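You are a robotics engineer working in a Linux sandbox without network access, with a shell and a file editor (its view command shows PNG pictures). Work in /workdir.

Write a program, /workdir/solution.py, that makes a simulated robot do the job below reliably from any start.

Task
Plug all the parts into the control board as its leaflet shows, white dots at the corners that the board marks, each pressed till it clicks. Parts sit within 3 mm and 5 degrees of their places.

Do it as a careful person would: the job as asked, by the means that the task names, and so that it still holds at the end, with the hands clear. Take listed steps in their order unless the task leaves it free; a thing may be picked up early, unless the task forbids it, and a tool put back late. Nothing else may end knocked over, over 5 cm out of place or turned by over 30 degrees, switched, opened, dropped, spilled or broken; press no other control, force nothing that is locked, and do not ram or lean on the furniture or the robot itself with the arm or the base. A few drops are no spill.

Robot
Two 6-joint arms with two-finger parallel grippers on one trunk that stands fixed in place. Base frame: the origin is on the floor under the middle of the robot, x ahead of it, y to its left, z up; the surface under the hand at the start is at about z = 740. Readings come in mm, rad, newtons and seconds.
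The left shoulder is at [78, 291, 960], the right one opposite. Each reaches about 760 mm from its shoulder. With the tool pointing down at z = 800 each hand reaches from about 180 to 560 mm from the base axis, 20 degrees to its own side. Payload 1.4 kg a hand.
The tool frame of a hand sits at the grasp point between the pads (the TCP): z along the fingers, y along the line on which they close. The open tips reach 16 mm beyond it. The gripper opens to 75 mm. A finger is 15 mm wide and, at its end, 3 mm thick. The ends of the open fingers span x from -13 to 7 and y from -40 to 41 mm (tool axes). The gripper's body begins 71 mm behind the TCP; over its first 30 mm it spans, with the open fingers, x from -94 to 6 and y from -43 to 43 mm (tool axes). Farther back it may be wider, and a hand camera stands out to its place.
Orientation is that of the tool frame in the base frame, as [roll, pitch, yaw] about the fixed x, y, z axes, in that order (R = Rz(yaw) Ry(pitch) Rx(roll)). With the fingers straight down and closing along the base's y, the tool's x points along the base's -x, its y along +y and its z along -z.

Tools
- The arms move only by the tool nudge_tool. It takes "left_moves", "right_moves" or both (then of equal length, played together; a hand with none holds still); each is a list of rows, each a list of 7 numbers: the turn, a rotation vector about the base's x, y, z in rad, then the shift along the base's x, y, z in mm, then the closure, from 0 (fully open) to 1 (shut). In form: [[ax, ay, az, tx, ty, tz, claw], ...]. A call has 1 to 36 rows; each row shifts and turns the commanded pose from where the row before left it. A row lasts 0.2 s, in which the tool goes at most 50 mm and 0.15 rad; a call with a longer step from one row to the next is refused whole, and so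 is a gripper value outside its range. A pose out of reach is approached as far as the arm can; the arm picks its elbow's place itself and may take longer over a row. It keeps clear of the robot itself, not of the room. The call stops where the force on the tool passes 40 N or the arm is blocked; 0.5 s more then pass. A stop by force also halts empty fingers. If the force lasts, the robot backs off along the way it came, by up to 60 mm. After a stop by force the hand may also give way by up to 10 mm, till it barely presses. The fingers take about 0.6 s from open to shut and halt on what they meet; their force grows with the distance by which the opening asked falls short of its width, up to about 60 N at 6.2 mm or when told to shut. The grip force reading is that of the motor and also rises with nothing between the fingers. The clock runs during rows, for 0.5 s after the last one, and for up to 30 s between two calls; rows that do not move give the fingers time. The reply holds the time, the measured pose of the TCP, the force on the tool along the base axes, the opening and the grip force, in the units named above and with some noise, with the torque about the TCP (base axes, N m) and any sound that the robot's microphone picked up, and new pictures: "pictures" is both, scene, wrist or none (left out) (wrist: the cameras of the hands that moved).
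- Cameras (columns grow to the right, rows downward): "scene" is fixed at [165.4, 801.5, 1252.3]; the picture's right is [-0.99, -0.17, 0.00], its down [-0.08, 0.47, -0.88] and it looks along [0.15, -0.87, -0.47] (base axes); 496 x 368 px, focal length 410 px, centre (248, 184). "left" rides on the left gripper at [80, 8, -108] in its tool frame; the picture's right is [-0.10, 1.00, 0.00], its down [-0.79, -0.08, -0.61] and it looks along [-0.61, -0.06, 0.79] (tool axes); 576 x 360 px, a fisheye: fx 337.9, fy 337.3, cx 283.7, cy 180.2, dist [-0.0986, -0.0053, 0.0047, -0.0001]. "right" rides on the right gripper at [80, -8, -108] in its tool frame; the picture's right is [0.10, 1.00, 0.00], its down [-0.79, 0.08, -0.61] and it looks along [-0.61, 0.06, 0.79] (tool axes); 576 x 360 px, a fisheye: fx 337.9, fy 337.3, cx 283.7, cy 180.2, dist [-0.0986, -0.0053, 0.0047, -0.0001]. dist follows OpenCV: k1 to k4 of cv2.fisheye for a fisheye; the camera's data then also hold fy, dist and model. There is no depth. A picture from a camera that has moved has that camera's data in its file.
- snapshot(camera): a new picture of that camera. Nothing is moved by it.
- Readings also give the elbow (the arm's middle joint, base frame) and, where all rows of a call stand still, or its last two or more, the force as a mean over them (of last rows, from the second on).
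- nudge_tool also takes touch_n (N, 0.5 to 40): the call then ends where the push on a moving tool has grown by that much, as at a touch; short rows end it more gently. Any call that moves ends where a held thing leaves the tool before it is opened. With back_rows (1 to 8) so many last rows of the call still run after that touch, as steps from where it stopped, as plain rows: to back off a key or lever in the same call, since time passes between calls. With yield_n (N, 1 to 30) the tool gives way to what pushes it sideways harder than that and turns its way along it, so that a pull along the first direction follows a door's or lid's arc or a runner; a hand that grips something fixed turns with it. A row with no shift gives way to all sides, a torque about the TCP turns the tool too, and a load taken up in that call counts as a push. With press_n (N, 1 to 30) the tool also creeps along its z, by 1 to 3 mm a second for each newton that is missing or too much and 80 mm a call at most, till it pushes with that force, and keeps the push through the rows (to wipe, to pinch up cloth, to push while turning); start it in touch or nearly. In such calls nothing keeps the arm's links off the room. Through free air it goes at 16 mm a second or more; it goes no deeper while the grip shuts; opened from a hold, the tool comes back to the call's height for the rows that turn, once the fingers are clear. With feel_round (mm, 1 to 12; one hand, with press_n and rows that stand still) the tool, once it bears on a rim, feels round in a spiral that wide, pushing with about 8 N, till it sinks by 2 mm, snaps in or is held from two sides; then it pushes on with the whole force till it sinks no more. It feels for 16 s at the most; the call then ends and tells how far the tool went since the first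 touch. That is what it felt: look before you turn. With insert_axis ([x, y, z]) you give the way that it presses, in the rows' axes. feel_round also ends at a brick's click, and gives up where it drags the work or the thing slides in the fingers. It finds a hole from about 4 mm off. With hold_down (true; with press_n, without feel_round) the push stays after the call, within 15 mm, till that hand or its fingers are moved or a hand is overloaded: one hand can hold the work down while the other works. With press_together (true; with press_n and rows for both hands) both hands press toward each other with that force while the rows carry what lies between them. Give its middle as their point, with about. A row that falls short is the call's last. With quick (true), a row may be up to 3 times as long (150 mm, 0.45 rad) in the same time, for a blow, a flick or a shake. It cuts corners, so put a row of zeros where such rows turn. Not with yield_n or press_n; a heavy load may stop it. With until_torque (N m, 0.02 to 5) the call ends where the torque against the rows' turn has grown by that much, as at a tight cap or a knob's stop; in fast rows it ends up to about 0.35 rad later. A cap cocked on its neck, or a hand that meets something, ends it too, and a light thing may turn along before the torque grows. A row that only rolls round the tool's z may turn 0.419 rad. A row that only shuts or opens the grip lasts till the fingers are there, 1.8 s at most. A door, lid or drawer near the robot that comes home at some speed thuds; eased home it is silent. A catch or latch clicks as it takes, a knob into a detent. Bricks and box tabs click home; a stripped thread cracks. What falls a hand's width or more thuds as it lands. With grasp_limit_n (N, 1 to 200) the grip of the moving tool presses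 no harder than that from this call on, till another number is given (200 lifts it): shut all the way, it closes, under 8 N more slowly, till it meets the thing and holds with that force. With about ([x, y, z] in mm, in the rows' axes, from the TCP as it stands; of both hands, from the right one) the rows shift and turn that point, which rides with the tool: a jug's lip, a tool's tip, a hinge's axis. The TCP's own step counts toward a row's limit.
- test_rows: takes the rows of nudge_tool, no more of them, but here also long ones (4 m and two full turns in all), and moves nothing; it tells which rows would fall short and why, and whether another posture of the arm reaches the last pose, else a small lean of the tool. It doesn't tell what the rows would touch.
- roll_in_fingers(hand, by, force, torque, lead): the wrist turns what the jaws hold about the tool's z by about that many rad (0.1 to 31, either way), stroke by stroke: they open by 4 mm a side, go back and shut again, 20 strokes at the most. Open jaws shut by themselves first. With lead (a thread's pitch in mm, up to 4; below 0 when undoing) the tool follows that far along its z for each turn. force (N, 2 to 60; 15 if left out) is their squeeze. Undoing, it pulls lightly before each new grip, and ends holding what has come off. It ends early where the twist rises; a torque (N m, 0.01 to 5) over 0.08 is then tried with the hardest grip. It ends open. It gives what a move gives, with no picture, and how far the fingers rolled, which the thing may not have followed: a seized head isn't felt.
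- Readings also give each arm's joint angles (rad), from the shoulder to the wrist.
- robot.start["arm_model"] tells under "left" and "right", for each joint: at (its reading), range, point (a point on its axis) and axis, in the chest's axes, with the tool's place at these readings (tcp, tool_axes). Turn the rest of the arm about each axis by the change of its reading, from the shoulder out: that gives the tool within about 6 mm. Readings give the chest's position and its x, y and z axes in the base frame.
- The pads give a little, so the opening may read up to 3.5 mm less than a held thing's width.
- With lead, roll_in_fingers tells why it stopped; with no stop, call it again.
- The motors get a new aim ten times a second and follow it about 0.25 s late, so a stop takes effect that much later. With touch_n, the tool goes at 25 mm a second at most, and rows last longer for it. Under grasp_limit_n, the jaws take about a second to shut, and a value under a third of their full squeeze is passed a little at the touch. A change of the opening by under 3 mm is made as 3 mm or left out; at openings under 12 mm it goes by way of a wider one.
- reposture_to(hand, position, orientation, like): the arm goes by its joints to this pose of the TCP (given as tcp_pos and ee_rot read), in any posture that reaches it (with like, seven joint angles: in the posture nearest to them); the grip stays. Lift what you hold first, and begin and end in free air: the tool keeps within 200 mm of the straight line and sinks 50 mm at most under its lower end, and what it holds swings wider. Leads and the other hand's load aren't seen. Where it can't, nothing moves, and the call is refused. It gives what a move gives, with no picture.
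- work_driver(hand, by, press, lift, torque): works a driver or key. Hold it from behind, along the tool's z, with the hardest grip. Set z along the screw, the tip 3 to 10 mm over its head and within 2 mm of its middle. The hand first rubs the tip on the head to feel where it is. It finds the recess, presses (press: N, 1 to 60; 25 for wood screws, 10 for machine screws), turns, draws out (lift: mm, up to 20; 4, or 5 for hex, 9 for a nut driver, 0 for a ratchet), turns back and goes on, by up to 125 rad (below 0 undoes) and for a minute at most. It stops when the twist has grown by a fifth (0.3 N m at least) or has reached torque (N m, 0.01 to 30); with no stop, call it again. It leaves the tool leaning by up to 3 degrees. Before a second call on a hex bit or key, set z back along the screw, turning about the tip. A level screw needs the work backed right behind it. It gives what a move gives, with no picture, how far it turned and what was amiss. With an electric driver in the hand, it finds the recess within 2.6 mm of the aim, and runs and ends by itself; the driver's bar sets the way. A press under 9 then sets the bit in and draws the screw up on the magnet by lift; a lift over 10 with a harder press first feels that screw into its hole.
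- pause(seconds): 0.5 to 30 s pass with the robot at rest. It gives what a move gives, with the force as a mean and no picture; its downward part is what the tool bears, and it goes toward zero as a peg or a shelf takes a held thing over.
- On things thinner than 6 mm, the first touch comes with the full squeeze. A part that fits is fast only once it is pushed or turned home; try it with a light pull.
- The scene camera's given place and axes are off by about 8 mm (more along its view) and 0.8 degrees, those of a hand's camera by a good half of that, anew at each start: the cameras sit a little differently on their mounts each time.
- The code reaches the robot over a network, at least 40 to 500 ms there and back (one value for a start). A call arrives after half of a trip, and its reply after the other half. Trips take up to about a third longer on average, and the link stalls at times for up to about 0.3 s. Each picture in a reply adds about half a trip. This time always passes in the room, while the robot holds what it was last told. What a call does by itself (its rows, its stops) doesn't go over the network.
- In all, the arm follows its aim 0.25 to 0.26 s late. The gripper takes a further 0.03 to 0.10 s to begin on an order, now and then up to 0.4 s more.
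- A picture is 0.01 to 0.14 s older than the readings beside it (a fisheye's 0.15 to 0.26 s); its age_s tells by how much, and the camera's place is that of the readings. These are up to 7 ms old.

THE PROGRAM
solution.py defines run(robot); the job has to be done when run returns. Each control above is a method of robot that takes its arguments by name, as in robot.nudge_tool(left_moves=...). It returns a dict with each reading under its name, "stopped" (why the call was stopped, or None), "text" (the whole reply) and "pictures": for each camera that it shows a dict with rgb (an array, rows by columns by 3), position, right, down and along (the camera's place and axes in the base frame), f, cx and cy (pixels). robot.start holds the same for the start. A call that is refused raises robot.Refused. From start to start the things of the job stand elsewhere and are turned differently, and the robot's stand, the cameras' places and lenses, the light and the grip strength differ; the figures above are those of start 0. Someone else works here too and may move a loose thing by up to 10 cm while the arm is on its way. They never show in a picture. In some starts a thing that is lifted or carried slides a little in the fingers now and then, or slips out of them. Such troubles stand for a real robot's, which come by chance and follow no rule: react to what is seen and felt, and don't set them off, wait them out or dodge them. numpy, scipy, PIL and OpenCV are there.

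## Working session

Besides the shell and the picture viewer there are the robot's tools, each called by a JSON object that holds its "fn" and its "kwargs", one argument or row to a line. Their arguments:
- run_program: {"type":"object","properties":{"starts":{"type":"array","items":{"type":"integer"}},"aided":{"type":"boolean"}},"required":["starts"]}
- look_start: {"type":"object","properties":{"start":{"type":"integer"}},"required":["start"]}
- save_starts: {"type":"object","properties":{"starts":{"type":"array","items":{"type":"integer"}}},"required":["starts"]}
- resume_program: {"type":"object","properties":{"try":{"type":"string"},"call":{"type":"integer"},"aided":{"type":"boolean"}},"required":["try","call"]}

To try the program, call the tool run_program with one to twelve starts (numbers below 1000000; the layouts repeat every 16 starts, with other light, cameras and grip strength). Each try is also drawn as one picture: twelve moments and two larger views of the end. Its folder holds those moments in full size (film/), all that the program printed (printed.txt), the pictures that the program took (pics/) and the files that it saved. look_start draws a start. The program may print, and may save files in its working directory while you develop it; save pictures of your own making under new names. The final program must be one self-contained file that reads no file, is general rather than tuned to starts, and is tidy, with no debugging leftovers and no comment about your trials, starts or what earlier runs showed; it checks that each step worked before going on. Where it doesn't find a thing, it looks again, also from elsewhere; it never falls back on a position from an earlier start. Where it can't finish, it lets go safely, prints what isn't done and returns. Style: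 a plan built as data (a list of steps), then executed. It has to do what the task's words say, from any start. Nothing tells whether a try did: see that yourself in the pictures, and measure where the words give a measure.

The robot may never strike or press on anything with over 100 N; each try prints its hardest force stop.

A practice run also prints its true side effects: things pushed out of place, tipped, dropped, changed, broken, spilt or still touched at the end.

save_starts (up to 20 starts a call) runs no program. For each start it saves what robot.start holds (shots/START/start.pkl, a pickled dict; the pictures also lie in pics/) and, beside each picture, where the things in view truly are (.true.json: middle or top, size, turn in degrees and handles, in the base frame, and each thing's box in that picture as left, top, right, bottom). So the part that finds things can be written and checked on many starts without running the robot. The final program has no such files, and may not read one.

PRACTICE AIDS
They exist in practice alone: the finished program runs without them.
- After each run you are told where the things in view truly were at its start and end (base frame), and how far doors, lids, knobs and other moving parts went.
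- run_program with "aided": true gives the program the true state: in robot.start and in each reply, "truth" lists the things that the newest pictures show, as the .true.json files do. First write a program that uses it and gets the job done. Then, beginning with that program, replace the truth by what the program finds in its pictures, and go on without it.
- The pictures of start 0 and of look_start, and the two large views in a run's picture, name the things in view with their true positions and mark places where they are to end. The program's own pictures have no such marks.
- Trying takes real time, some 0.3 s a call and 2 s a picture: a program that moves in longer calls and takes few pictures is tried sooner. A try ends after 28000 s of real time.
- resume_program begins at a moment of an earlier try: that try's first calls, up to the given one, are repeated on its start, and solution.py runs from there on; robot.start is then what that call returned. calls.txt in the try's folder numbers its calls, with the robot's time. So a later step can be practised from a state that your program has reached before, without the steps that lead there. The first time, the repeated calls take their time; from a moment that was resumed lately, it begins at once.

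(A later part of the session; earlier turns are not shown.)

```bash
cd /workdir; cat src/d_render.py src/e_compare.py
```

```text
# ---------------------------------------------------------------- drawing what a camera should see

class Lens:
    """The fisheye of a hand camera."""

    def __init__(self, picture):
        self.focus = np.array([picture["f"], picture["fy"]])
        self.centre = np.array([picture["cx"], picture["cy"]])
        self.dist = np.r_[picture["dist"][::-1], 1.0]
        self.size = np.array(picture["rgb"].shape[1::-1])
        self.grids = {}

    def project(self, points):
        radius = np.hypot(points[..., 0], points[..., 1]) + 1e-9
        angle = np.minimum(np.arctan2(radius, points[..., 2]), 1.6)
        bent = angle * np.polyval(self.dist, angle * angle)
        return points[..., :2] * (bent / radius)[..., None] * self.focus + self.centre

    def rays(self, pixels):
        flat = (pixels - self.centre) / self.focus
        bent = np.linalg.norm(flat, axis=-1) + 1e-9
        angles = np.linspace(0, 1.6, 2000)
        angle = np.interp(bent, angles * np.polyval(self.dist, angles ** 2), angles)
        return np.concatenate([flat * (np.sin(angle) / bent)[..., None], np.cos(angle)[..., None]], -1)

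    def grid(self, scale):
        """Per pixel of the scaled picture: a jittered ray, and how the pixel follows a point at distance 1."""
        if scale not in self.grids:
            width, height = (self.size * scale).astype(int)
            pixels = np.stack(np.meshgrid(np.arange(width), np.arange(height)), -1)
            jitter = (pixels @ [[0.7549, 0.5698], [0.5698, 0.2451]]) % 1
            rays = self.rays((pixels + jitter) / scale - 0.5)
            slope = np.stack([self.project(rays + e * 1e-4) - self.project(rays) for e in np.eye(3)], -1)
            self.grids[scale] = rays.astype(np.float32), (slope * 1e4 * scale).astype(np.float32)
        return self.grids[scale]


def enter_box(origin, rays, low, high):
    """Distance at which each ray enters the box (inf where it misses) and the axis of that face."""
    a = [(low[k] - origin[k]) / rays[k] for k in range(3)]
    b = [(high[k] - origin[k]) / rays[k] for k in range(3)]
    x, y, z = map(np.minimum, a, b)
    near = np.maximum(np.maximum(x, y), z)
    far = functools.reduce(np.minimum, map(np.maximum, a, b))
    return np.where((near < far) & (near > 0), near, np.inf), np.where(z == near, 2, y == near)


def enter_cylinder(origin, rays, low, high):
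    x, y = origin[0] - (low[0] + high[0]) / 2, origin[1] - (low[1] + high[1]) / 2
    square = rays[0] ** 2 + rays[1] ** 2
    middle = -(x * rays[0] + y * rays[1]) / square
    half = np.sqrt(np.maximum(middle ** 2 - (x * x + y * y - ((high[0] - low[0]) / 2) ** 2) / square, 0))
    a, b = (low[2] - origin[2]) / rays[2], (high[2] - origin[2]) / rays[2]
    cap = np.minimum(a, b)
    near, far = np.maximum(cap, middle - half), np.minimum(np.maximum(a, b), middle + half)
    return np.where((near < far) & (near > 0), near, np.inf), 2 * (cap == near)


def enter_hull(origin, rays, planes):
    slopes = np.tensordot(planes[:, :3], rays, 1)
    reach = -(planes @ np.float32([*origin, 1]))[:, None, None] / slopes
    entries = np.where(slopes < 0, reach, -np.inf)
    near, far = entries.max(0), np.where(slopes < 0, np.inf, reach).min(0)
    return np.where((near < far) & (near > 0), near, np.inf), np.abs(planes[:, :3]).argmax(1)[entries.argmax(0)]


Drawing = namedtuple("Drawing", "face depth body material upward")


def draw(lens, camera, bodies, window, scale):
    """Casts the rays of a window (left, top, right, bottom) at (shape, pose) pairs.

    Gives each pixel's face and depth, and each face's body, material and slope. Face 0 is the void.
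    """
    left, top, right, bottom = (int(edge * scale) for edge in window)
    rays = lens.grid(scale)[0][top:bottom, left:right]
    face = np.zeros(rays.shape[:2], np.int32)
    depth = np.full(rays.shape[:2], 1e4, np.float32)
    owners, materials, upward = [-1], [0], [0.0]
    for index, (shape, frame) in enumerate(bodies):
        view = inverse(camera) @ frame
        pixels = (lens.project(carry(view, shape.lattice)) + 0.5) * scale - (left, top)
        low, high = pixels.min(1), pixels.max(1)
        pad = 1 + 0.04 * (high - low).max(1, keepdims=True)
        low, high = (np.clip(edge, 0, face.shape[::-1]).astype(int) for edge in (low - pad, high + pad + 1))
        seen = np.flatnonzero((high > low).all(1))
        if not len(seen):
            continue
        first, last = low[seen].min(0), high[seen].max(0)
        patch = rays[first[1]:last[1], first[0]:last[0]]
        local = (view[:3, :3].T.astype(np.float32) @ patch.reshape(-1, 3).T + 1e-9).reshape(3, *patch.shape[:2])
        origin = inverse(view)[:3, 3].tolist()
        for k in seen:
            (u0, v0), (u1, v1) = low[k], high[k]
            part = local[:, v0 - first[1]:v1 - first[1], u0 - first[0]:u1 - first[0]]
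            if isinstance(shape.forms[k], np.ndarray):
                distance, axis = enter_hull(origin, part, shape.forms[k])
            else:
                enter = enter_cylinder if shape.forms[k] else enter_box
                distance, axis = enter(origin, part, shape.low[k].tolist(), shape.high[k].tolist())
            nearer = distance < depth[v0:v1, u0:u1]
            np.copyto(depth[v0:v1, u0:u1], distance, where=nearer)
            np.copyto(face[v0:v1, u0:u1], axis + len(owners), where=nearer)
            owners += [index] * 3
            materials += [shape.materials[k]] * 3
            upward += list(frame[2, :3] * np.where(origin > shape.low[k], 1, -1))
    return Drawing(face, depth, np.array(owners), np.array(materials), np.array(upward))


# ---------------------------------------------------------------- comparing a picture with a drawing

def blur(image, sigma):
    if sigma < 4:
        return cv2.GaussianBlur(image, (0, 0), sigma)
    size = image.shape[1::-1]
    small = cv2.resize(image, (size[0] // 4 + 1, size[1] // 4 + 1), interpolation=cv2.INTER_AREA)
    return cv2.resize(cv2.GaussianBlur(small, (0, 0), sigma / 4), size)


class Shot:
    """A picture of a hand camera, white-balanced, with the pixels that the robot does not hide."""

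    def __init__(self, lens, rgb, clear, softness=0.9, balance=1.0):
        self.lens, self.softness = lens, softness
        self.image = rgb.astype(np.float32) * np.float32(balance)
        self.clear = clear.astype(np.float32)
        self.whole = (0, 0, *lens.size)
        self.scaled = {}

    def patch(self, window, scale):
        if scale not in self.scaled:
            method = cv2.INTER_AREA if scale < 1 else cv2.INTER_LINEAR
            self.scaled[scale] = [cv2.resize(layer, None, fx=scale, fy=scale, interpolation=method)
                                  for layer in (self.image, self.clear)]
        left, top, right, bottom = (int(edge * scale) for edge in window)
        return [layer[top:bottom, left:right] for layer in self.scaled[scale]]


def lit(materials, upward):
    """The colours of faces whose normals point upward by so much; the mat tints those in shade."""
    light = np.interp(upward, (-1, 0, 1), (0.22, 0.35, 1.0))[..., None]
    return (COLOURS[materials] * light + (1 - light) * (-2, 0, 7)).astype(np.float32)


def nominal_colours(drawing):
    return lit(drawing.material, drawing.upward)


def paint(shot, drawing, window, scale, smooth, reach):
    """Colours a drawing like the picture: one colour for like faces, and slowly changing light.

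    Gives the smoothed picture, the coloured drawing and the trust in each pixel.
    """
    image, clear = shot.patch(window, scale)
    image = blur(image, smooth)
    sigma = np.hypot(smooth, shot.softness * scale)
    clear = cv2.erode(clear * (drawing.face > 0), np.ones((2 * int(sigma) + 3,) * 2))
    colours = nominal_colours(drawing)
    kinds = (drawing.body * len(MATERIALS) + drawing.material) * 3 + np.arange(len(colours)) % 3
    kinds = np.unique(kinds, return_inverse=True)[1]
    groups, trust = kinds[drawing.face].ravel(), clear
    for step in range(3):
        model, weight = blur(colours[drawing.face], sigma), cv2.merge([trust + 1e-4] * 3)
        model *= blur(image * weight, reach) / blur(model * weight, reach)
        error = blur(cv2.transform((image - model) ** 2, np.ones((1, 3))), 1.5)
        trust = clear / (1 + error / (1500 if step < 2 else 500))
        if step < 2:
            seen, drawn = (np.stack([np.bincount(groups, layer.ravel(), kinds.max() + 1)
                                     for layer in cv2.split(blur(source * weight, sigma))], 1)
                           for source in (image, model))
            colours *= np.clip((seen + 400) / (drawn + 400), 0.5, 2)[kinds].astype(np.float32)
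    return image, model, trust


def pull(shot, camera, bodies, movers, pivot, window, scale, smooth=0.8, reach=8):
    """Normal equations for the twist about the pivot that brings the moving bodies onto the picture.

    Also gives how well their edges agree with it, from 0 to 1.
    """
    drawing = draw(shot.lens, camera, bodies, window, scale)
    image, model, trust = paint(shot, drawing, window, scale, smooth, reach)
    kernel = np.ones((2 * int(1.5 * np.hypot(smooth, shot.softness * scale) + 0.5) + 1,) * 2)
    moving = np.isin(drawing.body, movers)[drawing.face]
    depth = cv2.erode(np.where(moving, drawing.depth, np.float32(1e4)), kernel)
    hidden = cv2.erode(np.where(moving, np.float32(1e4), drawing.depth), kernel) < depth - 8
    along_u, along_v = (cv2.Sobel(model, -1, a, 1 - a, scale=1 / 8) for a in (1, 0))
    strength = cv2.transform(along_u ** 2 + along_v ** 2, np.ones((1, 3)))
    rows, columns = np.nonzero((strength > 6) & (trust > 0.01) & (depth < 2000) & ~hidden)
    if len(rows) < 30:
        return np.zeros((6, 6)), np.zeros(6), 0.0
    rays, slopes = (g[rows + int(window[1] * scale), columns + int(window[0] * scale)] for g in shot.lens.grid(scale))
    depth, weight = depth[rows, columns, None], trust[rows, columns, None]
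    slopes = slopes @ camera[:3, :3].T / depth[..., None]
    arms = carry(camera, rays * depth) - pivot
    flow = np.concatenate([np.cross(arms[:, None], slopes), slopes], -1)
    gradient = np.stack([along_u[rows, columns], along_v[rows, columns]], -1)
    jacobian = (-gradient @ flow).reshape(-1, 6)
    weighted = jacobian * np.repeat(weight, 3, 0)
    seen = np.stack([cv2.Sobel(image, -1, a, 1 - a, scale=1 / 8)[rows, columns] for a in (1, 0)], -1)
    norms = [np.sqrt((g ** 2).sum((1, 2)) + 4) for g in (gradient, seen)]
    agreement = np.average((gradient * seen).sum((1, 2)) / norms[0] / norms[1], weights=np.minimum(norms[0], 20))
    noise = 3000 * max(scale, 1) ** 2
    return (weighted.T @ jacobian / noise, weighted.T @ (image - model)[rows, columns].ravel() / noise, agreement)


def locate_camera(shot, guess, bodies, doubt, scales=(0.5, 0.5, 1, 1)):
    """Moves a guess of the camera's pose until the bench fits the picture.

    doubt is the guess's spread in degrees and mm. Gives the pose, the information that the picture
    holds about it and the agreement.
    """
    prior = np.diag(np.repeat([1 / (doubt[0] * DEG) ** 2, 1 / doubt[1] ** 2], 3))
    camera = guess
    for scale in scales:
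        information, gradient, agreement = pull(shot, camera, bodies, range(len(bodies)), camera[:3, 3],
                                                shot.whole, scale)
        step = np.linalg.solve(information + prior, -gradient - prior @ twist_between(guess, camera))
        camera = moved(camera, step * (1.5 if scale < 1 else 1.15))
    return camera, information, agreement


def tones(image):
    """Greenness, blueness and darkness: what tells the board, the mat and the holders apart."""
    red, green, blue = cv2.split(np.log(image + 15))
    return cv2.merge([2 * (green - red), 2 * (blue - green), np.clip(4.3 - np.maximum(green, blue), 0, 0.5) * 2])


def search_camera(shot, guess, bodies, reach):
    """Locates a camera whose guess may be off by some degrees, and by reach mm along the table."""
    cell = 5
    floor = np.stack([*np.mgrid[-260:240:cell, -400:400:cell], np.full((100, 160), 10)], -1)

    def from_above(image, camera):
        pixels = shot.lens.project(carry(inverse(camera), floor)).astype(np.float32)
        return cv2.remap(image, pixels, None, cv2.INTER_LINEAR)

    above = shift(z=700) @ spin("x", 180) @ spin("z", 90)
    drawing = draw(shot.lens, above, bodies, shot.whole, 1)
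    plan = blur(from_above(tones(nominal_colours(drawing)[drawing.face]), above), 1)
    margin = int(reach / cell)
    plan = cv2.copyMakeBorder(plan - blur(plan, 12), *[margin] * 4, cv2.BORDER_CONSTANT)
    seen, guesses = cv2.merge([tones(blur(shot.image, 2)), shot.clear]), []
    for roll, pitch, yaw in itertools.product((-4, 0, 4), repeat=3):
        camera = moved(guess, np.r_[roll, pitch, yaw, 0, 0, 0] * DEG)
        view = from_above(seen, camera)
        weight = view[..., 3:] * (np.linalg.norm(floor - camera[:3, 3], axis=-1) < 2.5 * camera[2, 3])[..., None]
        weight, view = np.repeat(weight, 3, 2), view[..., :3]
        view = (view - blur(view * weight, 12) / (blur(weight, 12) + 1e-3)) * weight
        scores = cv2.matchTemplate(plan, view, cv2.TM_CCORR)
        scores /= np.sqrt(cv2.matchTemplate(plan ** 2, weight, cv2.TM_CCORR).clip(0) * (view ** 2).sum()) + 10
        _, score, _, (column, row) = cv2.minMaxLoc(scores)
        guesses.append((score, shift((row - margin) * cell, (column - margin) * cell) @ camera))
    guesses.sort(key=lambda entry: -entry[0])
    rough = [locate_camera(shot, camera, bodies, (6, 30), (0.25,) * 5 + (0.5,) * 3) for _, camera in guesses[:4]]
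    return locate_camera(shot, max(rough, key=lambda fit: fit[2])[0], bodies, (3, 10), (0.5, 0.5, 0.5, 1, 1, 1))
```

```bash
cd /workdir; cat src/e_find.py
```

```text
# ---------------------------------------------------------------- finding parts

def sphere(count):
    index = np.arange(count) + 0.5
    z, angle = 1 - 2 * index / count, index * np.pi * (3 - 5 ** 0.5)
    return np.stack([np.sqrt(1 - z * z) * np.cos(angle), np.sqrt(1 - z * z) * np.sin(angle), z], 1)


DIRECTIONS = sphere(240).astype(np.float32)
SLOPES = np.array([0, 0.55, 1.0])
RESTS = {"upright": np.eye(4), "back": spin("y", -90), "front": spin("y", 90), "left": spin("x", -90),
         "right": spin("x", 90), "head": spin("y", 180)}


def surface(shape, spacing):
    """Spots on all faces of a shape: rows of place, normal, area and material."""
    spots = []
    for low, high, form, material in zip(shape.low, shape.high, shape.forms, shape.materials):
        half, counts = (high - low) / 2, np.maximum(((high - low) / spacing).round(), 1).astype(int)
        for axis, sign in itertools.product(range(3), (-1, 1)):
            ticks = [[sign] if k == axis else (np.arange(n) + 0.5) * 2 / n - 1 for k, n in enumerate(counts)]
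            units = np.array(list(itertools.product(*ticks)))
            area = 4 * half.prod() / half[axis] / len(units)
            for unit in units if area > 1.5 else ():
                normal, radius = sign * np.eye(3)[axis], np.hypot(*unit[:2])
                if form and axis < 2:
                    unit = np.r_[unit[:2] / radius, unit[2]]
                    normal = unit * (1, 1, 0)
                if not form or axis < 2 or radius < 1:
                    spots.append([*(low + half * (1 + unit)), *normal, area / (radius ** 2 if form and axis < 2 else 1),
                                  material])
    return np.array(spots, np.float32)


class Kind:
    """One kind of part: its shape, spots on its surface, and from which directions each can be seen."""

    def __init__(self, name):
        self.name, self.shape = name, Shape(PART_SOLIDS[name])
        self.turns = range(0, 360, 15) if name == "knob" else (0, 180) if name == "relay" or "fuse" in name else (0,)
        self.low, self.high = self.shape.low.min(0), self.shape.high.max(0)
        self.middle = (self.low + self.high) / 2
        spots = surface(self.shape, 2.6)
        eyes, rays = (spots[:, None, :3] + 100 * DIRECTIONS).T, -DIRECTIONS.T[..., None]
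        first = np.min([(enter_cylinder if form else enter_box)(eyes, rays, low, high)[0]
                        for low, high, form in zip(self.shape.low, self.shape.high, self.shape.forms)], 0)
        facing = DIRECTIONS @ spots[:, 3:6].T > 0
        open_to = (first > 99.95) & facing
        used = open_to.sum(0) > 15
        self.open_to = (open_to | ~facing & (open_to.sum(0) > 90))[:, used]
        self.points, self.normals, self.areas = spots[used, :3], spots[used, 3:6], spots[used, 6]
        self.materials, self.spot_material = np.unique(spots[used, 7].astype(int), return_inverse=True)
        corners = np.r_[self.shape.lattice[[not form for form in self.shape.forms]].reshape(-1, 3), self.points]
        self.corners = corners[ConvexHull(corners).vertices]
        self.rests = np.array([self.resting(spin("z", yaw) @ rest, 0, 0, 0) for face, rest in RESTS.items()
                               if len(self.turns) == 1 or face not in ("front", "right") for yaw in range(0, 360, 20)
                               if face not in ("upright", "head") or yaw < 360 / len(self.turns)])

    def centre(self, frame):
        return frame[..., :3, :3] @ self.middle + frame[..., :3, 3]

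    def resting(self, attitude, x, y, ground):
        """The pose with that attitude whose middle is over (x, y) and which touches the ground."""
        lowest = carry(attitude, self.corners)[:, 2].min()
        return shift(*(x, y) - carry(attitude, self.middle)[:2], ground - lowest) @ attitude


def ground_height(x, y):
    on_mat = (MAT[0][0] < x) & (x < MAT[0][1]) & (MAT[1][0] < y) & (y < MAT[1][1])
    return np.where((np.abs(x) < 70) & (np.abs(y) < 110), BOARD_TOP, np.where(on_mat, 0, TABLE))


def tone(colours):
    return np.log(np.maximum(colours, 0) + np.float32(14))


def oddness(difference, hue=0.2, darker=0.35, lighter=0.35):
    """From 0 to 1, how unlike two tones are, if light and shade may differ by about so much."""
    red, green, blue = np.moveaxis(difference, -1, 0)
    light = (red + green + blue) / 3
    cost = (red * red + green * green + blue * blue - 3 * light * light) / hue ** 2
    cost += (light / np.where(light < 0, np.float32(darker), np.float32(lighter))) ** 2
    return cost / (cost + 3)


class View:
    """A picture from a known pose, with what in it differs from the bodies known to be there."""

    def __init__(self, shot, camera, bodies):
        self.shot, self.camera = shot, camera
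        drawing = draw(shot.lens, camera, bodies, shot.whole, 1)
        image, model, trust = paint(shot, drawing, shot.whole, 1, 0.5, 24)
        plain = np.select([drawing.material == MATERIALS.index(name) for name in ("mat", "pcb", "table")],
                          [1, 0.2, 0.02]).astype(np.float32)[drawing.face] * (trust > 0.5)
        seen, drawn = (layer * plain[..., None] for layer in (image, nominal_colours(drawing)[drawing.face]))
        gain = np.divide(*(blur(layer, 24) + 0.02 * layer.mean((0, 1)) + 1e-4 for layer in (seen, drawn)))
        seen = tone(image / gain)
        on_mat = blur(np.float32(drawing.material == MATERIALS.index("mat"))[drawing.face], 1.5)
        odd = oddness(seen - tone(model / gain), 0.15 - 0.09 * on_mat, 0.35, 0.25 - 0.15 * on_mat)
        small = cv2.resize((image / gain).clip(0, 255).astype(np.uint8), None, fx=0.25, fy=0.25)
        clutter = oddness(seen - tone(cv2.resize(cv2.medianBlur(small, 21), shot.lens.size).astype(np.float32)), 0.15)
        odd = np.select([drawing.face == 0, (drawing.material == MATERIALS.index("table"))[drawing.face]],
                        [np.maximum(clutter, 0.35), np.minimum(odd, clutter + 0.15)], odd)
        depth = cv2.dilate(drawing.depth, np.ones((3, 3)))
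        self.layers = np.dstack([seen, odd, shot.clear, depth]).astype(np.float16)

    def pixels(self, points):
        return self.shot.lens.project(carry(inverse(self.camera), points)).astype(np.float32)

    def sample(self, points):
        """Tone, oddness, clearness and known depth where the points appear."""
        size = self.shot.lens.size
        pixels = self.pixels(points)
        low = np.clip(pixels.min((0, 1)).astype(int) - 1, 0, size - 2)
        high = np.clip(pixels.max((0, 1)).astype(int) + 2, low + 2, size)
        layers = self.layers[low[1]:high[1], low[0]:high[0]].astype(np.float32)
        seen, rest = (cv2.remap(np.ascontiguousarray(part), pixels - low.astype(np.float32), None, cv2.INTER_LINEAR)
                      for part in (layers[..., :3], layers[..., 3:]))
        return seen, *cv2.split(rest)

    def worth(self, place):
        """How much this view can tell about a part at the place."""
        _, _, clear, depth = self.sample(place + 14 * DIRECTIONS[None, ::8])
        distance = np.linalg.norm(place - self.camera[:3, 3])
        return (clear * (depth > distance - 40)).mean() ** 3 * (200 / distance) ** 2


def evidence(kind, seen, odd, clear):
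    """How much better than the known bodies each material of a part, in shade to lit, explains each pixel."""
    colours = tone(lit(*np.meshgrid(kind.materials, SLOPES, indexing="ij"))).reshape(-1, 3)
    return np.stack([(odd - oddness(seen - colour)) * clear for colour in colours])


class Patch:
    """The evidence for a part round a place, as a camera turned to it would see it."""

    HALF = 45

    def __init__(self, kind, view, place):
        self.kind, self.eye = kind, view.camera[:3, 3]
        self.distance = np.linalg.norm(place - self.eye)
        along = (place - self.eye) / self.distance
        right = np.cross(view.camera[:3, 1], along)
        right /= np.linalg.norm(right)
        axes = np.stack([right, np.cross(along, right), along], 1)
        self.inward = inverse(pose(axes, self.eye))
        ticks = np.arange(-self.HALF, self.HALF + 1)
        seen, odd, clear, depth = view.sample(place + np.stack(np.meshgrid(ticks, ticks), -1) @ axes[:, :2].T)
        layers = np.array([cv2.resize(layer, None, fx=2, fy=2)
                           for layer in (*evidence(kind, seen, odd, clear), clear, depth)])
        self.evidence, self.clear, self.depth = layers[:-2].ravel(), layers[-2].ravel(), layers[-1].ravel()

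    def rate(self, frames):
        """For a stack of poses: the evidence over the part's outline, and the area in view, in square mm."""
        kind, width = self.kind, 4 * self.HALF + 2
        views = (self.inward @ frames).astype(np.float32)
        x, y, z = np.moveaxis(views[:, :3, :3] @ kind.points.T + views[:, :3, 3:], 1, 0)
        zoom = np.float32(2 * self.distance) / z
        column, row = (np.clip(k * zoom + width // 2, 0, width - 1).astype(np.int32) for k in (x, y))
        cells = row * width + column
        toward = np.einsum("nij,ni->nj", frames[:, :3, :3], self.eye - kind.centre(frames))
        toward = (toward / np.linalg.norm(toward, axis=1, keepdims=True)).astype(np.float32)
        areas = np.maximum(toward @ kind.normals.T, 0) * kind.areas * kind.open_to[(toward @ DIRECTIONS.T).argmax(1)]
        areas *= (z < self.depth[cells] + 2) * zoom * zoom / 4
        upward = frames[:, 2, :3].astype(np.float32) @ kind.normals.T
        layer = kind.spot_material * len(SLOPES) + (upward > 0.28) + (upward > 0.78)
        return (self.evidence[layer * width * width + cells] * areas).sum(1), (self.clear[cells] * areas).sum(1)


Match = namedtuple("Match", "score quality frame")


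class Matcher:
    """Rates poses of one kind of part near one place, by the views that show the place best."""

    def __init__(self, kind, views, place, count=3):
        self.kind = kind
        worths = np.array([view.worth(place) for view in views])
        best = [k for k in np.argsort(-worths)[:count] if worths[k] > 0.15 * worths.max() > 0.005]
        self.views = [views[k] for k in best]
        self.patches = [Patch(kind, view, place) for view in self.views]
        self.weights = np.sqrt(worths[best]) / np.sqrt(worths[best]).sum()
        self.random = np.random.default_rng(0)

    def rate(self, frames):
        rates = sum(weight * np.array(patch.rate(frames)) for weight, patch in zip(self.weights, self.patches))
        return rates[0], rates[0] / (rates[1] + 20)

    def improve(self, frame, spread, rounds=5, count=70):
        """Closes in on the best pose within about so many degrees round and mm along each axis."""
        spread = np.array(spread) * np.repeat([DEG, 1], 3)
        for _ in range(rounds):
            twists = self.random.normal(size=(count, 6)) * spread
            centred = frame @ shift(*self.kind.middle)
            frames = np.tile(centred, (count, 1, 1))
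            frames[:, :3, :3] = Rotation.from_rotvec(twists[:, :3]).as_matrix() @ centred[:3, :3]
            frames[:, :3, 3] += twists[:, 3:]
            elite = twists[np.argsort(-self.rate(frames @ shift(*-self.kind.middle))[0])[:count // 7]]
            frame = moved(centred, elite.mean(0)) @ shift(*-self.kind.middle)
            spread = 0.5 * spread + 0.55 * elite.std(0)
        return Match(*np.ravel(self.rate(frame[None])), frame)

    def glance(self, x, y):
        """The best score near (x, y) of the part resting on any of its faces, and the poses that come close."""
        grounds = [shift(x, y, ground_height(x, y))]
        ring = np.array([(1, 0), (-1, 0), (0, 1), (0, -1)])
        heights = ground_height(*((x, y) + 17 * ring).T)
        if np.ptp(heights) > 0:
            fall = heights @ ring / np.linalg.norm(heights @ ring)
            grounds.append(shift(x, y, heights.min() + 4) @ pose(turn(np.r_[fall[1], -fall[0], 0] * 22 * DEG))
                           @ shift(*4 * fall))
        frames = np.concatenate([ground @ self.kind.rests for ground in grounds])
        tries = np.array([shift(*step) @ frames for step in ((0, 0), (5, 0), (-5, 0), (0, 5), (0, -5))])
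        scores = np.array([self.rate(row)[0] for row in tries])
        return scores.max(), [tries[scores[:, k].argmax(), k] for k in np.argsort(-scores.max(0))[:10]]

    def explore(self, starts):
        kind = self.kind
        rough = distinct(kind, [self.improve(frame, (1, 1, 7, 2.5, 2.5, 0.5), 2, 35) for frame in starts])
        return distinct(kind, [self.improve(match.frame, (7, 7, 4, 1.5, 1.5, 1.5)) for match in rough[:3]])

    def decide(self, matches, bodies):
        """The pose whose drawing fits best, among the matches and the other ways up of the best one."""
        kind = self.kind
        centred = matches[0].frame @ shift(*kind.middle)
        rivals = [self.improve(centred @ pose(way) @ shift(*-kind.middle), (6, 6, 4, 1.5, 1.5, 1.5), 3, 42)
                  for way in Rotation.create_group("O").as_matrix()]
        rivals = distinct(kind, matches + rivals)
        frames = [match.frame for k, match in enumerate(rivals[:14])
                  if k < 2 or match.score > 0.6 * rivals[0].score and (k < 5 or usual(match.frame))]
        for keep, rounds in ((3, 2), (1, 4)):
            frames = [refine(kind, frame, self.views, bodies, doubt(8, 3), rounds) for frame in frames]
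            flaws = blemishes(kind, frames, self.views, bodies) - [12 * usual(frame) for frame in frames]
            frames = [frames[k] for k in np.argsort(flaws)[:keep] if flaws[k] < flaws.min() + 70]
        return Match(*np.ravel(self.rate(frames[0][None])), frames[0])


def usual(frame):
    """Loose parts mostly stand or lie on their backs."""
    return max(frame[2, 0], frame[2, 2]) > 0.75


def distinct(kind, matches):
    matches = sorted(matches, key=lambda match: -match.score)
    return [match for k, match in enumerate(matches)
            if all(mismatch(kind, match.frame, better.frame)[1] > 25 for better in matches[:k])]


def mismatch(kind, a, b):
    """Distance and angle between two poses of a part, not counting turns that leave it looking the same."""
    between, angles = b[:3, :3].T @ a[:3, :3], np.array(kind.turns) * DEG
    trace = ((between[0, 0] + between[1, 1]) * np.cos(angles) + (between[0, 1] - between[1, 0]) * np.sin(angles)).max()
    return np.linalg.norm(kind.centre(a) - kind.centre(b)), np.arccos(min((trace + between[2, 2] - 1) / 2, 1)) / DEG


def likely_places(views):
    """The places on the bench where something of a part's size stands out."""
    x, y = np.mgrid[-216:204:4, -324:332:4]
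    floor = np.stack([x, y, ground_height(x, y) + 9], -1)
    heat, total = 0, 0.05
    for view in views:
        _, odd, clear, depth = view.sample(floor)
        distance = np.linalg.norm(floor - view.camera[:3, 3], axis=-1)
        weight = clear * (depth > distance - 30) * np.where(depth < 2000, 1, 0.3) * (200 / distance) ** 3
        heat, total = heat + odd * weight, total + weight
    heat = blur(np.float32(heat / total), 1.7)
    heat -= cv2.morphologyEx(heat, cv2.MORPH_OPEN, np.ones((13, 13)))
    clutter = (x > 190) | (x < -208) | (y < -312) | (y > np.where(x < 105, 316, 326)) | (x > 172) & (np.abs(y) < 180)
    heat[clutter] = 0
    peaks = (heat == cv2.dilate(heat, np.ones((7, 7)))) & (heat > 0.13)
    places = floor[peaks].astype(float)
    for place, peak in list(zip(places, heat[peaks])) * 3:
        weight = (heat - peak / 2).clip(0, peak / 4) * (np.hypot(x - place[0], y - place[1]) < 19)
        place[:] = np.tensordot(weight, floor) / weight.sum()
    return places


def find_parts(kinds, views, bodies):
    """A match for each of the kinds, which may repeat, or None where nothing fits."""
    different = list(dict.fromkeys(kinds))
    places = [place for place in likely_places(views) if max(view.worth(place) for view in views) > 0.05]
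    glances = [[Matcher(kind, views, place, 2).glance(*place[:2]) for place in places] for kind in different]
    scores = np.array([[glance[0] * 1.15 + 70 for glance in row] + [0] * len(kinds) for row in glances])
    rows, found = [different.index(kind) for kind in kinds], {}
    while True:
        pairs = list(zip(rows, linear_sum_assignment(scores[rows], maximize=True)[1]))
        chosen = [pair for pair in pairs if scores[pair] > 0]
        fresh = [pair for pair in chosen if pair not in found]
        for row, column in fresh:
            found[row, column] = Matcher(different[row], views, places[column]).explore(glances[row][column][1])
            scores[row, column] = found[row, column][0].score - 20
        centres = {pair: different[pair[0]].centre(found[pair][0].frame) for pair in chosen}
        doubles = [a for a, b in itertools.combinations(sorted(chosen, key=scores.item), 2)
                   if np.linalg.norm(centres[a] - centres[b]) < 13]
        if doubles and not fresh:
            scores[doubles[0]] = -1
        elif not fresh:
            return [Matcher(kind, views, centres[pair]).decide(found[pair], bodies) if pair in chosen else None
                    for kind, pair in zip(kinds, pairs)]


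def window_round(view, points):
    pixels, size = view.pixels(points), view.shot.lens.size
    low = np.clip(pixels.min(0).astype(int) - 9, 0, size - 20)
    return *low, *np.clip(pixels.max(0).astype(int) + 10, low + 20, size)


def refine(kind, frame, views, bodies, doubt, rounds=5):
    """Moves a part's pose till its edges fit the views. doubt is a 6 x 6 spread about its middle."""
    guess = centred = frame @ shift(*kind.middle)
    prior = np.linalg.inv(doubt)
    for _ in range(rounds):
        information, gradient = prior, prior @ twist_between(centred, guess)
        for view in views:
            window = window_round(view, carry(frame, kind.corners))
            scale = 2 if max(np.subtract(window[2:], window[:2])) < 90 else 1
            more = pull(view.shot, view.camera, bodies + [(kind.shape, frame)], [len(bodies)], centred[:3, 3],
                        window, scale, 0.6 * scale, 12 * scale)
            information, gradient = information + more[0], gradient + more[1]
        centred = moved(centred, 1.3 * np.linalg.solve(information, gradient))
        frame = centred @ shift(*-kind.middle)
    return frame


def doubt(degrees, mm):
    return np.diag(np.r_[np.broadcast_to(degrees, 3) * DEG, np.broadcast_to(mm, 3)] ** 2)


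def blemishes(kind, frames, views, bodies):
    """For rival poses of a part, the area in square mm that the views leave unexplained."""
    points = np.concatenate([carry(frame, kind.corners) for frame in frames])
    areas = np.zeros(len(frames))
    for view in views:
        window = window_round(view, points)
        zoom = np.linalg.norm(points.mean(0) - view.camera[:3, 3]) / view.shot.lens.focus[0] / 2
        for k, frame in enumerate(frames):
            drawing = draw(view.shot.lens, view.camera, bodies + [(kind.shape, frame)], window, 2)
            image, model, _ = paint(view.shot, drawing, window, 2, 1.0, 40)
            odd = oddness(tone(image) - tone(model), 0.2, 0.16, 0.16)
            areas[k] += (odd * view.shot.patch(window, 2)[1]).sum() * zoom ** 2 / len(views)
    return areas


def laid_flat(kind, frame):
    """The pose near this one in which the part rests on a face on level ground, or None if there is none."""
    rest = max(RESTS.values(), key=lambda rest: rest[2, :3] @ frame[2, :3])
    turned = frame[:3, :3] @ rest[:3, :3].T
    x, y, _ = kind.centre(frame)
    flat = kind.resting(spin("z", np.arctan2(turned[1, 0] - turned[0, 1], turned[0, 0] + turned[1, 1]) / DEG) @ rest,
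                        x, y, ground_height(x, y))
    distance, angle = mismatch(kind, flat, frame)
    return flat if distance < 3 and angle < 12 else None
```

```bash
cd /workdir; cat src/f_kin.py src/g_hand.py
```

```text
# ---------------------------------------------------------------- the arm's joints

JOINT_LOW = np.array([-2.58, -1.53, 0.30, -1.53, -1.53, -2.05])
JOINT_HIGH = np.array([2.58, 2.05, 3.05, 1.53, 1.53, 2.05])
JOINT_AXES = np.array([(0, 0, 1), (0, 1, 0), (0, 1, 0), (0, 1, 0), (-1, 0, 0), (0, 0, 1)], float)
JOINT_STEPS = np.array([(0, 0, 0), (20, 0, 0), (0, 0, 264), (-60, 0, 245), (0, 0, 74), (0, 0, 0)], float)
WRIST_TO_TOOL = np.array([44, 0, 166.3])
SHOULDER = {"left": np.array([60, 300, 960.0]), "right": np.array([60, -300, 960.0])}
SIDE = {"left": 1, "right": -1}


def joints_for(side, tools):
    """Joint angles for tool poses in the base frame (one or a stack), elbow up; nan where out of reach."""
    axes = tools[..., :3, :3]
    x, y, z = np.moveaxis(tools[..., :3, 3] - axes @ WRIST_TO_TOOL - SHOULDER[side], -1, 0)
    swing = np.arctan2(y, x)
    cos, sin = np.cos(swing)[..., None], np.sin(swing)[..., None]
    outward = cos * axes[..., 0, :] + sin * axes[..., 1, :]
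    across = cos * axes[..., 1, :] - sin * axes[..., 0, :]
    pitch = np.arctan2(outward[..., 2], axes[..., 2, 2]) % (2 * np.pi)
    reach, height = np.hypot(x, y) - 20 - 74 * np.sin(pitch), z - 74 * np.cos(pitch)
    upper, fore = 264, np.hypot(60, 245)
    bend = (reach ** 2 + height ** 2 - upper ** 2 - fore ** 2) / (2 * upper * fore)
    bend = np.arccos(np.where(np.abs(bend) < 1, bend, np.nan))
    shoulder = np.arctan2(reach, height) - np.arctan2(fore * np.sin(bend), upper + fore * np.cos(bend))
    elbow = bend + np.arctan2(60, 245)
    return np.stack([swing, shoulder, elbow, pitch - shoulder - elbow, np.arcsin(across[..., 2].clip(-1, 1)),
                     np.arctan2(across[..., 0], across[..., 1])], -1)


def slack(side, tools):
    """How far the tightest joint is from its end, in rad; -1 where out of reach."""
    joints = joints_for(side, tools)
    return np.nan_to_num(np.minimum(joints - JOINT_LOW, JOINT_HIGH - joints).min(-1), nan=-1)


def chain(side, joints):
    """The frames of the six links and of the tool."""
    frames, frame = [], pose(None, SHOULDER[side])
    for step, axis, angle in zip(JOINT_STEPS, JOINT_AXES, joints):
        frame = frame @ pose(turn(axis * angle), step)
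        frames.append(frame)
    return frames + [frame @ pose(None, WRIST_TO_TOOL)]


# ---------------------------------------------------------------- the hand's shape

FINGER_FRONT, FINGER_TIP = 6.4, 15.7
FINGER_SECTIONS = np.array([  # z, x of the sloping edge, y of the pad, y of the back
    (FINGER_TIP, -5.3, 0.3, 2.7), (-13.4, -28, 0.8, 7.5), (-38, -53, 2, 17.7), (-54, -90, 2.7, 24.3),
    (-66, -94, 3, 25)])
FINGER_OUTLINE = np.array([(6.4, 22.2, -48.7), (6.6, 7.5, -13.4), (6.4, 2.75, 14.7), (5.2, 0.65, 15.7),
                           (-5.3, 0.25, 14.6), (-19.3, 0.1, -3), (-35.9, 1.3, -21.4), (-45.7, 1.95, -31.8)])
WIDEST = 75.0


def finger_shape(sign):
    rings = [[(x, sign * y, z) for x in (FINGER_FRONT, edge) for y in (pad, back)]
             for z, edge, pad, back in FINGER_SECTIONS]
    return Shape([hull("black", a + b) for a, b in zip(rings, rings[1:])]
                 + [("black", (-94, 9), sorted((-45 * sign, 27 * sign)), (-100, -56))])


FINGERS = {sign: finger_shape(sign) for sign in (1, -1)}


def finger_bodies(tool, gap):
    return [(shape, tool @ shift(y=sign * gap / 2)) for sign, shape in FINGERS.items()]


def nominal_mount(side):
    return shift(80, 8 * SIDE[side], -108) @ spin("z", 5.7 * SIDE[side]) @ spin("y", -37.6) @ spin("z", 90)


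def outline_distance(rgb):
    """Signed distance from the outline of dark things, on a grid of quarter pixels."""
    grey = cv2.resize(blur(rgb.astype(np.float32).mean(2), 0.7), None, fx=4, fy=4, interpolation=cv2.INTER_CUBIC)
    low, high = cv2.erode(grey, np.ones((41, 41))), cv2.dilate(grey, np.ones((41, 41)))
    dark = np.where(high - low > 45, grey < (high + low) / 2, grey < 85).astype(np.uint8)
    return blur(cv2.distanceTransform(1 - dark, cv2.DIST_L2, 5) - cv2.distanceTransform(dark, cv2.DIST_L2, 5), 1.5) / 4


def fit_mount(side, lens, views):
    """The camera's pose on the hand, from (picture, gap) views of the fingers before a light wall.

    Also gives the misfit in pixels.
    """
    outline = np.concatenate([np.linspace(a, b, count + 2)[1:-1] for a, b, count in
                              zip(FINGER_OUTLINE, FINGER_OUTLINE[1:], (14, 8, 2, 4, 7, 7, 5))])
    fields = [(outline_distance(rgb), np.concatenate([(outline + (0, gap / 2, 0)) * (1, sign, 1) for sign in FINGERS]))
              for rgb, gap in views]

    def mount(twist):
        return moved(nominal_mount(side), twist * np.repeat([DEG, 1], 3))

    def distances(twist, shifts):
        return np.concatenate([
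            map_coordinates(field, (lens.project(carry(inverse(mount(twist)), points - shifts)) * 4 + 1.5).T[::-1],
                            order=1, mode="nearest") for field, points in fields])

    def misfit(twist):
        return np.r_[distances(twist, 0), twist * np.repeat([0.4, 0.04], 3)]

    shifts = np.array(list(itertools.product(range(-12, 13, 2), repeat=3)))
    order = np.argsort(np.abs(distances(np.zeros(6), shifts[:, None])).clip(0, 5).mean(0))
    fits = [least_squares(misfit, np.r_[0, 0, 0, start] + 0.01, loss="cauchy", f_scale=1) for start in shifts[order[:4]]]
    twist = least_squares(misfit, min(fits, key=lambda fit: fit.cost).x, loss="soft_l1", f_scale=0.3).x
    return mount(twist), np.percentile(np.abs(misfit(twist)), 80)


# ---------------------------------------------------------------- where the hand truly is

LINK_MASSES = ((1, 1.4, (0, 0, 130)), (2, 1.0, (-50, 0, 120)), (3, 0.85, (0, 0, 60)), (5, 0.9, (0, 0, 70)))


def gravity_load(side, joints):
    """The torque of the arm's weight on each joint, as a share of the usual one."""
    frames, torques = chain(side, joints), np.zeros(6)
    for link, mass, centre in LINK_MASSES:
        for j in range(link + 1):
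            lever = carry(frames[link], centre) - frames[j][:3, 3]
            torques[j] += frames[j][:3, :3] @ JOINT_AXES[j] @ (-lever[1], lever[0], 0) * mass / 100
    return torques / (1, 5, 4, 1, 1, 1)


class Calibration:
    """A Kalman filter that learns from pictures how a hand's true pose follows from its readings."""

    OFFSET, SAG, PLAY, LOCAL, STAND, FLANGE = (slice(6 * k, 6 * k + 6) for k in range(6))
    LOCAL_SPREAD = np.array([0.08, 0.1, 0.1, 0.2, 0.2, 0.2]) * DEG

    def __init__(self, side, bench_place):
        self.side = side
        self.stand = pose(None, SHOULDER[side] - bench_place)
        self.state = np.zeros(36)
        self.state[self.PLAY] = -0.08 * DEG
        self.spread = np.diag(np.r_[np.array([1.5, 1.5, 1.5, 5, 2.5, 2.5]) * DEG, [0.5 * DEG] * 6, [0.1 * DEG] * 6,
                                    self.LOCAL_SPREAD, [DEG] * 3, 60, 60, 5, [0.5 * DEG] * 3, [1.5] * 3] ** 2)

    def ends(self, state):
        """The base frame in the bench frame, and the true tool frame in the nominal one."""
        return (moved(self.stand, state[self.STAND]) @ pose(None, -SHOULDER[self.side]),
                moved(np.eye(4), state[self.FLANGE]))

    def error(self, state, load, heading):
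        return state[self.OFFSET] + state[self.SAG] * load + state[self.PLAY] * heading + state[self.LOCAL]

    def tool(self, joints, heading, state=None, load=None):
        state = self.state if state is None else state
        load = gravity_load(self.side, joints) if load is None else load
        base, flange = self.ends(state)
        return base @ chain(self.side, joints + self.error(state, load, heading))[-1] @ flange

    def true_joints(self, tools):
        base, flange = self.ends(self.state)
        return joints_for(self.side, inverse(base) @ tools @ inverse(flange))

    def readings(self, tool, heading):
        joints = self.true_joints(tool)
        return joints - self.error(self.state, gravity_load(self.side, joints - self.state[self.OFFSET]), heading)

    def travel(self, angle):
        """What a picture told about one posture holds less the farther the arm has moved since."""
        kept = np.ones(36)
        kept[self.LOCAL] = np.exp(-0.03 - angle / 0.6)
        self.state *= kept
        self.spread *= np.outer(kept, kept)
        self.spread[self.LOCAL, self.LOCAL] += np.diag(self.LOCAL_SPREAD ** 2 * (1 - kept[self.LOCAL] ** 2))

    def linearise(self, joints, heading, mount, state):
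        load = gravity_load(self.side, joints)
        camera = self.tool(joints, heading, state, load) @ mount
        slopes = [twist_between(camera, self.tool(joints, heading, state + step, load) @ mount) * 1e4
                  for step in np.eye(36) * 1e-4]
        return camera, np.array(slopes).T

    def learn(self, joints, heading, mount, seen, information):
        noise = np.linalg.inv(information + 1e-6 * np.eye(6)) + np.diag(np.repeat([0.03 * DEG, 0.15], 3) ** 2)
        state = self.state
        for _ in range(2):
            camera, slopes = self.linearise(joints, heading, mount, state)
            surprise = twist_between(camera, seen) + slopes @ (state - self.state)
            excess = surprise @ np.linalg.solve(slopes @ self.spread @ slopes.T + noise, surprise) / 20
            spread = self.spread.copy()
            spread[self.LOCAL, self.LOCAL] += np.diag(self.LOCAL_SPREAD ** 2) * max(excess - 1, 0) * 4
            gain = spread @ slopes.T @ np.linalg.inv(slopes @ spread @ slopes.T + noise)
            state = self.state + gain @ surprise
        self.state, self.spread = state, spread - gain @ slopes @ spread
        self.spread = (self.spread + self.spread.T) / 2


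# ---------------------------------------------------------------- moving a hand

FRICTION = np.array([0.25, 0.9, 0.7, 0.55, 0.55, 0.5]) * DEG
LEVERS = np.array([450, 450, 350, 240, 170, 60])


class Hand:
    """One arm. Its command is kept ahead of the joints by what their friction swallows."""

    def __init__(self, robot, side):
        self.robot, self.side = robot, side
        self.lens = Lens(robot.start["pictures"][side])
        self.mount = nominal_mount(side)
        self.calibration = None
        self.strain, self.heading, self.closure = np.zeros(6), np.zeros(6), 0.0
        self.softness, self.balance = 0.9, np.ones(3)
        self.read(robot.start)

    def read(self, reply):
        self.reply = reply
        self.reading = pose(Rotation.from_euler("xyz", reply[self.side + "_ee_rot"]).as_matrix(),
                            reply[self.side + "_tcp_pos"])
        self.joints = joints_for(self.side, self.reading)
        self.gap = reply[self.side + "_finger_gap"]

    def tool(self):
        return self.calibration.tool(self.joints, self.heading)

    def call(self, rows, **options):
        before = self.joints
        moves = [[*map(float, row), float(self.closure)] for row in rows]
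        self.read(self.robot.nudge_tool(**{self.side + "_moves": moves}, **options))
        if self.calibration:
            self.calibration.travel(np.linalg.norm(self.joints - before))
        return self.joints - before

    def follow(self, path, rest=2, **options):
        """Runs through joint readings, one row to each where the rows' limits allow."""
        commands, last = [self.joints + self.strain], self.joints
        for joints in path:
            self.heading = np.where(np.abs(joints - last) > 0.02 * DEG, np.sign(joints - last), self.heading)
            self.strain = np.where(np.abs(joints - last) > 0.02 * DEG, self.heading * FRICTION, self.strain)
            commands.append(joints + self.strain)
            last = joints
        rows = []
        for start, end in zip(commands, commands[1:]):
            for count in itertools.count(1):
                tools = [chain(self.side, joints)[-1] for joints in np.linspace(start, end, count + 1)]
                steps = np.array([twist_between(a, b) for a, b in zip(tools, tools[1:])])
                if (np.linalg.norm(steps.reshape(-1, 2, 3), axis=2) < (0.145, 45)).all():
                    break
            rows += list(steps)
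        rows += [np.zeros(6)] * rest
        while len(rows) > 36:
            self.call(rows[:30])
            if self.reply["stopped"]:
                return False
            rows = rows[30:]
        self.call(rows, **options)
        self.strain = np.clip(commands[-1] - self.joints, -FRICTION, FRICTION)
        return not self.reply["stopped"]

    def open_to(self, gap, rows=4, **options):
        self.closure = float(np.clip(1 - gap / WIDEST, 0, 1))
        self.call(np.zeros((rows, 6)), **options)

    def picture(self):
        return self.reply["pictures"][self.side]["rgb"]
```

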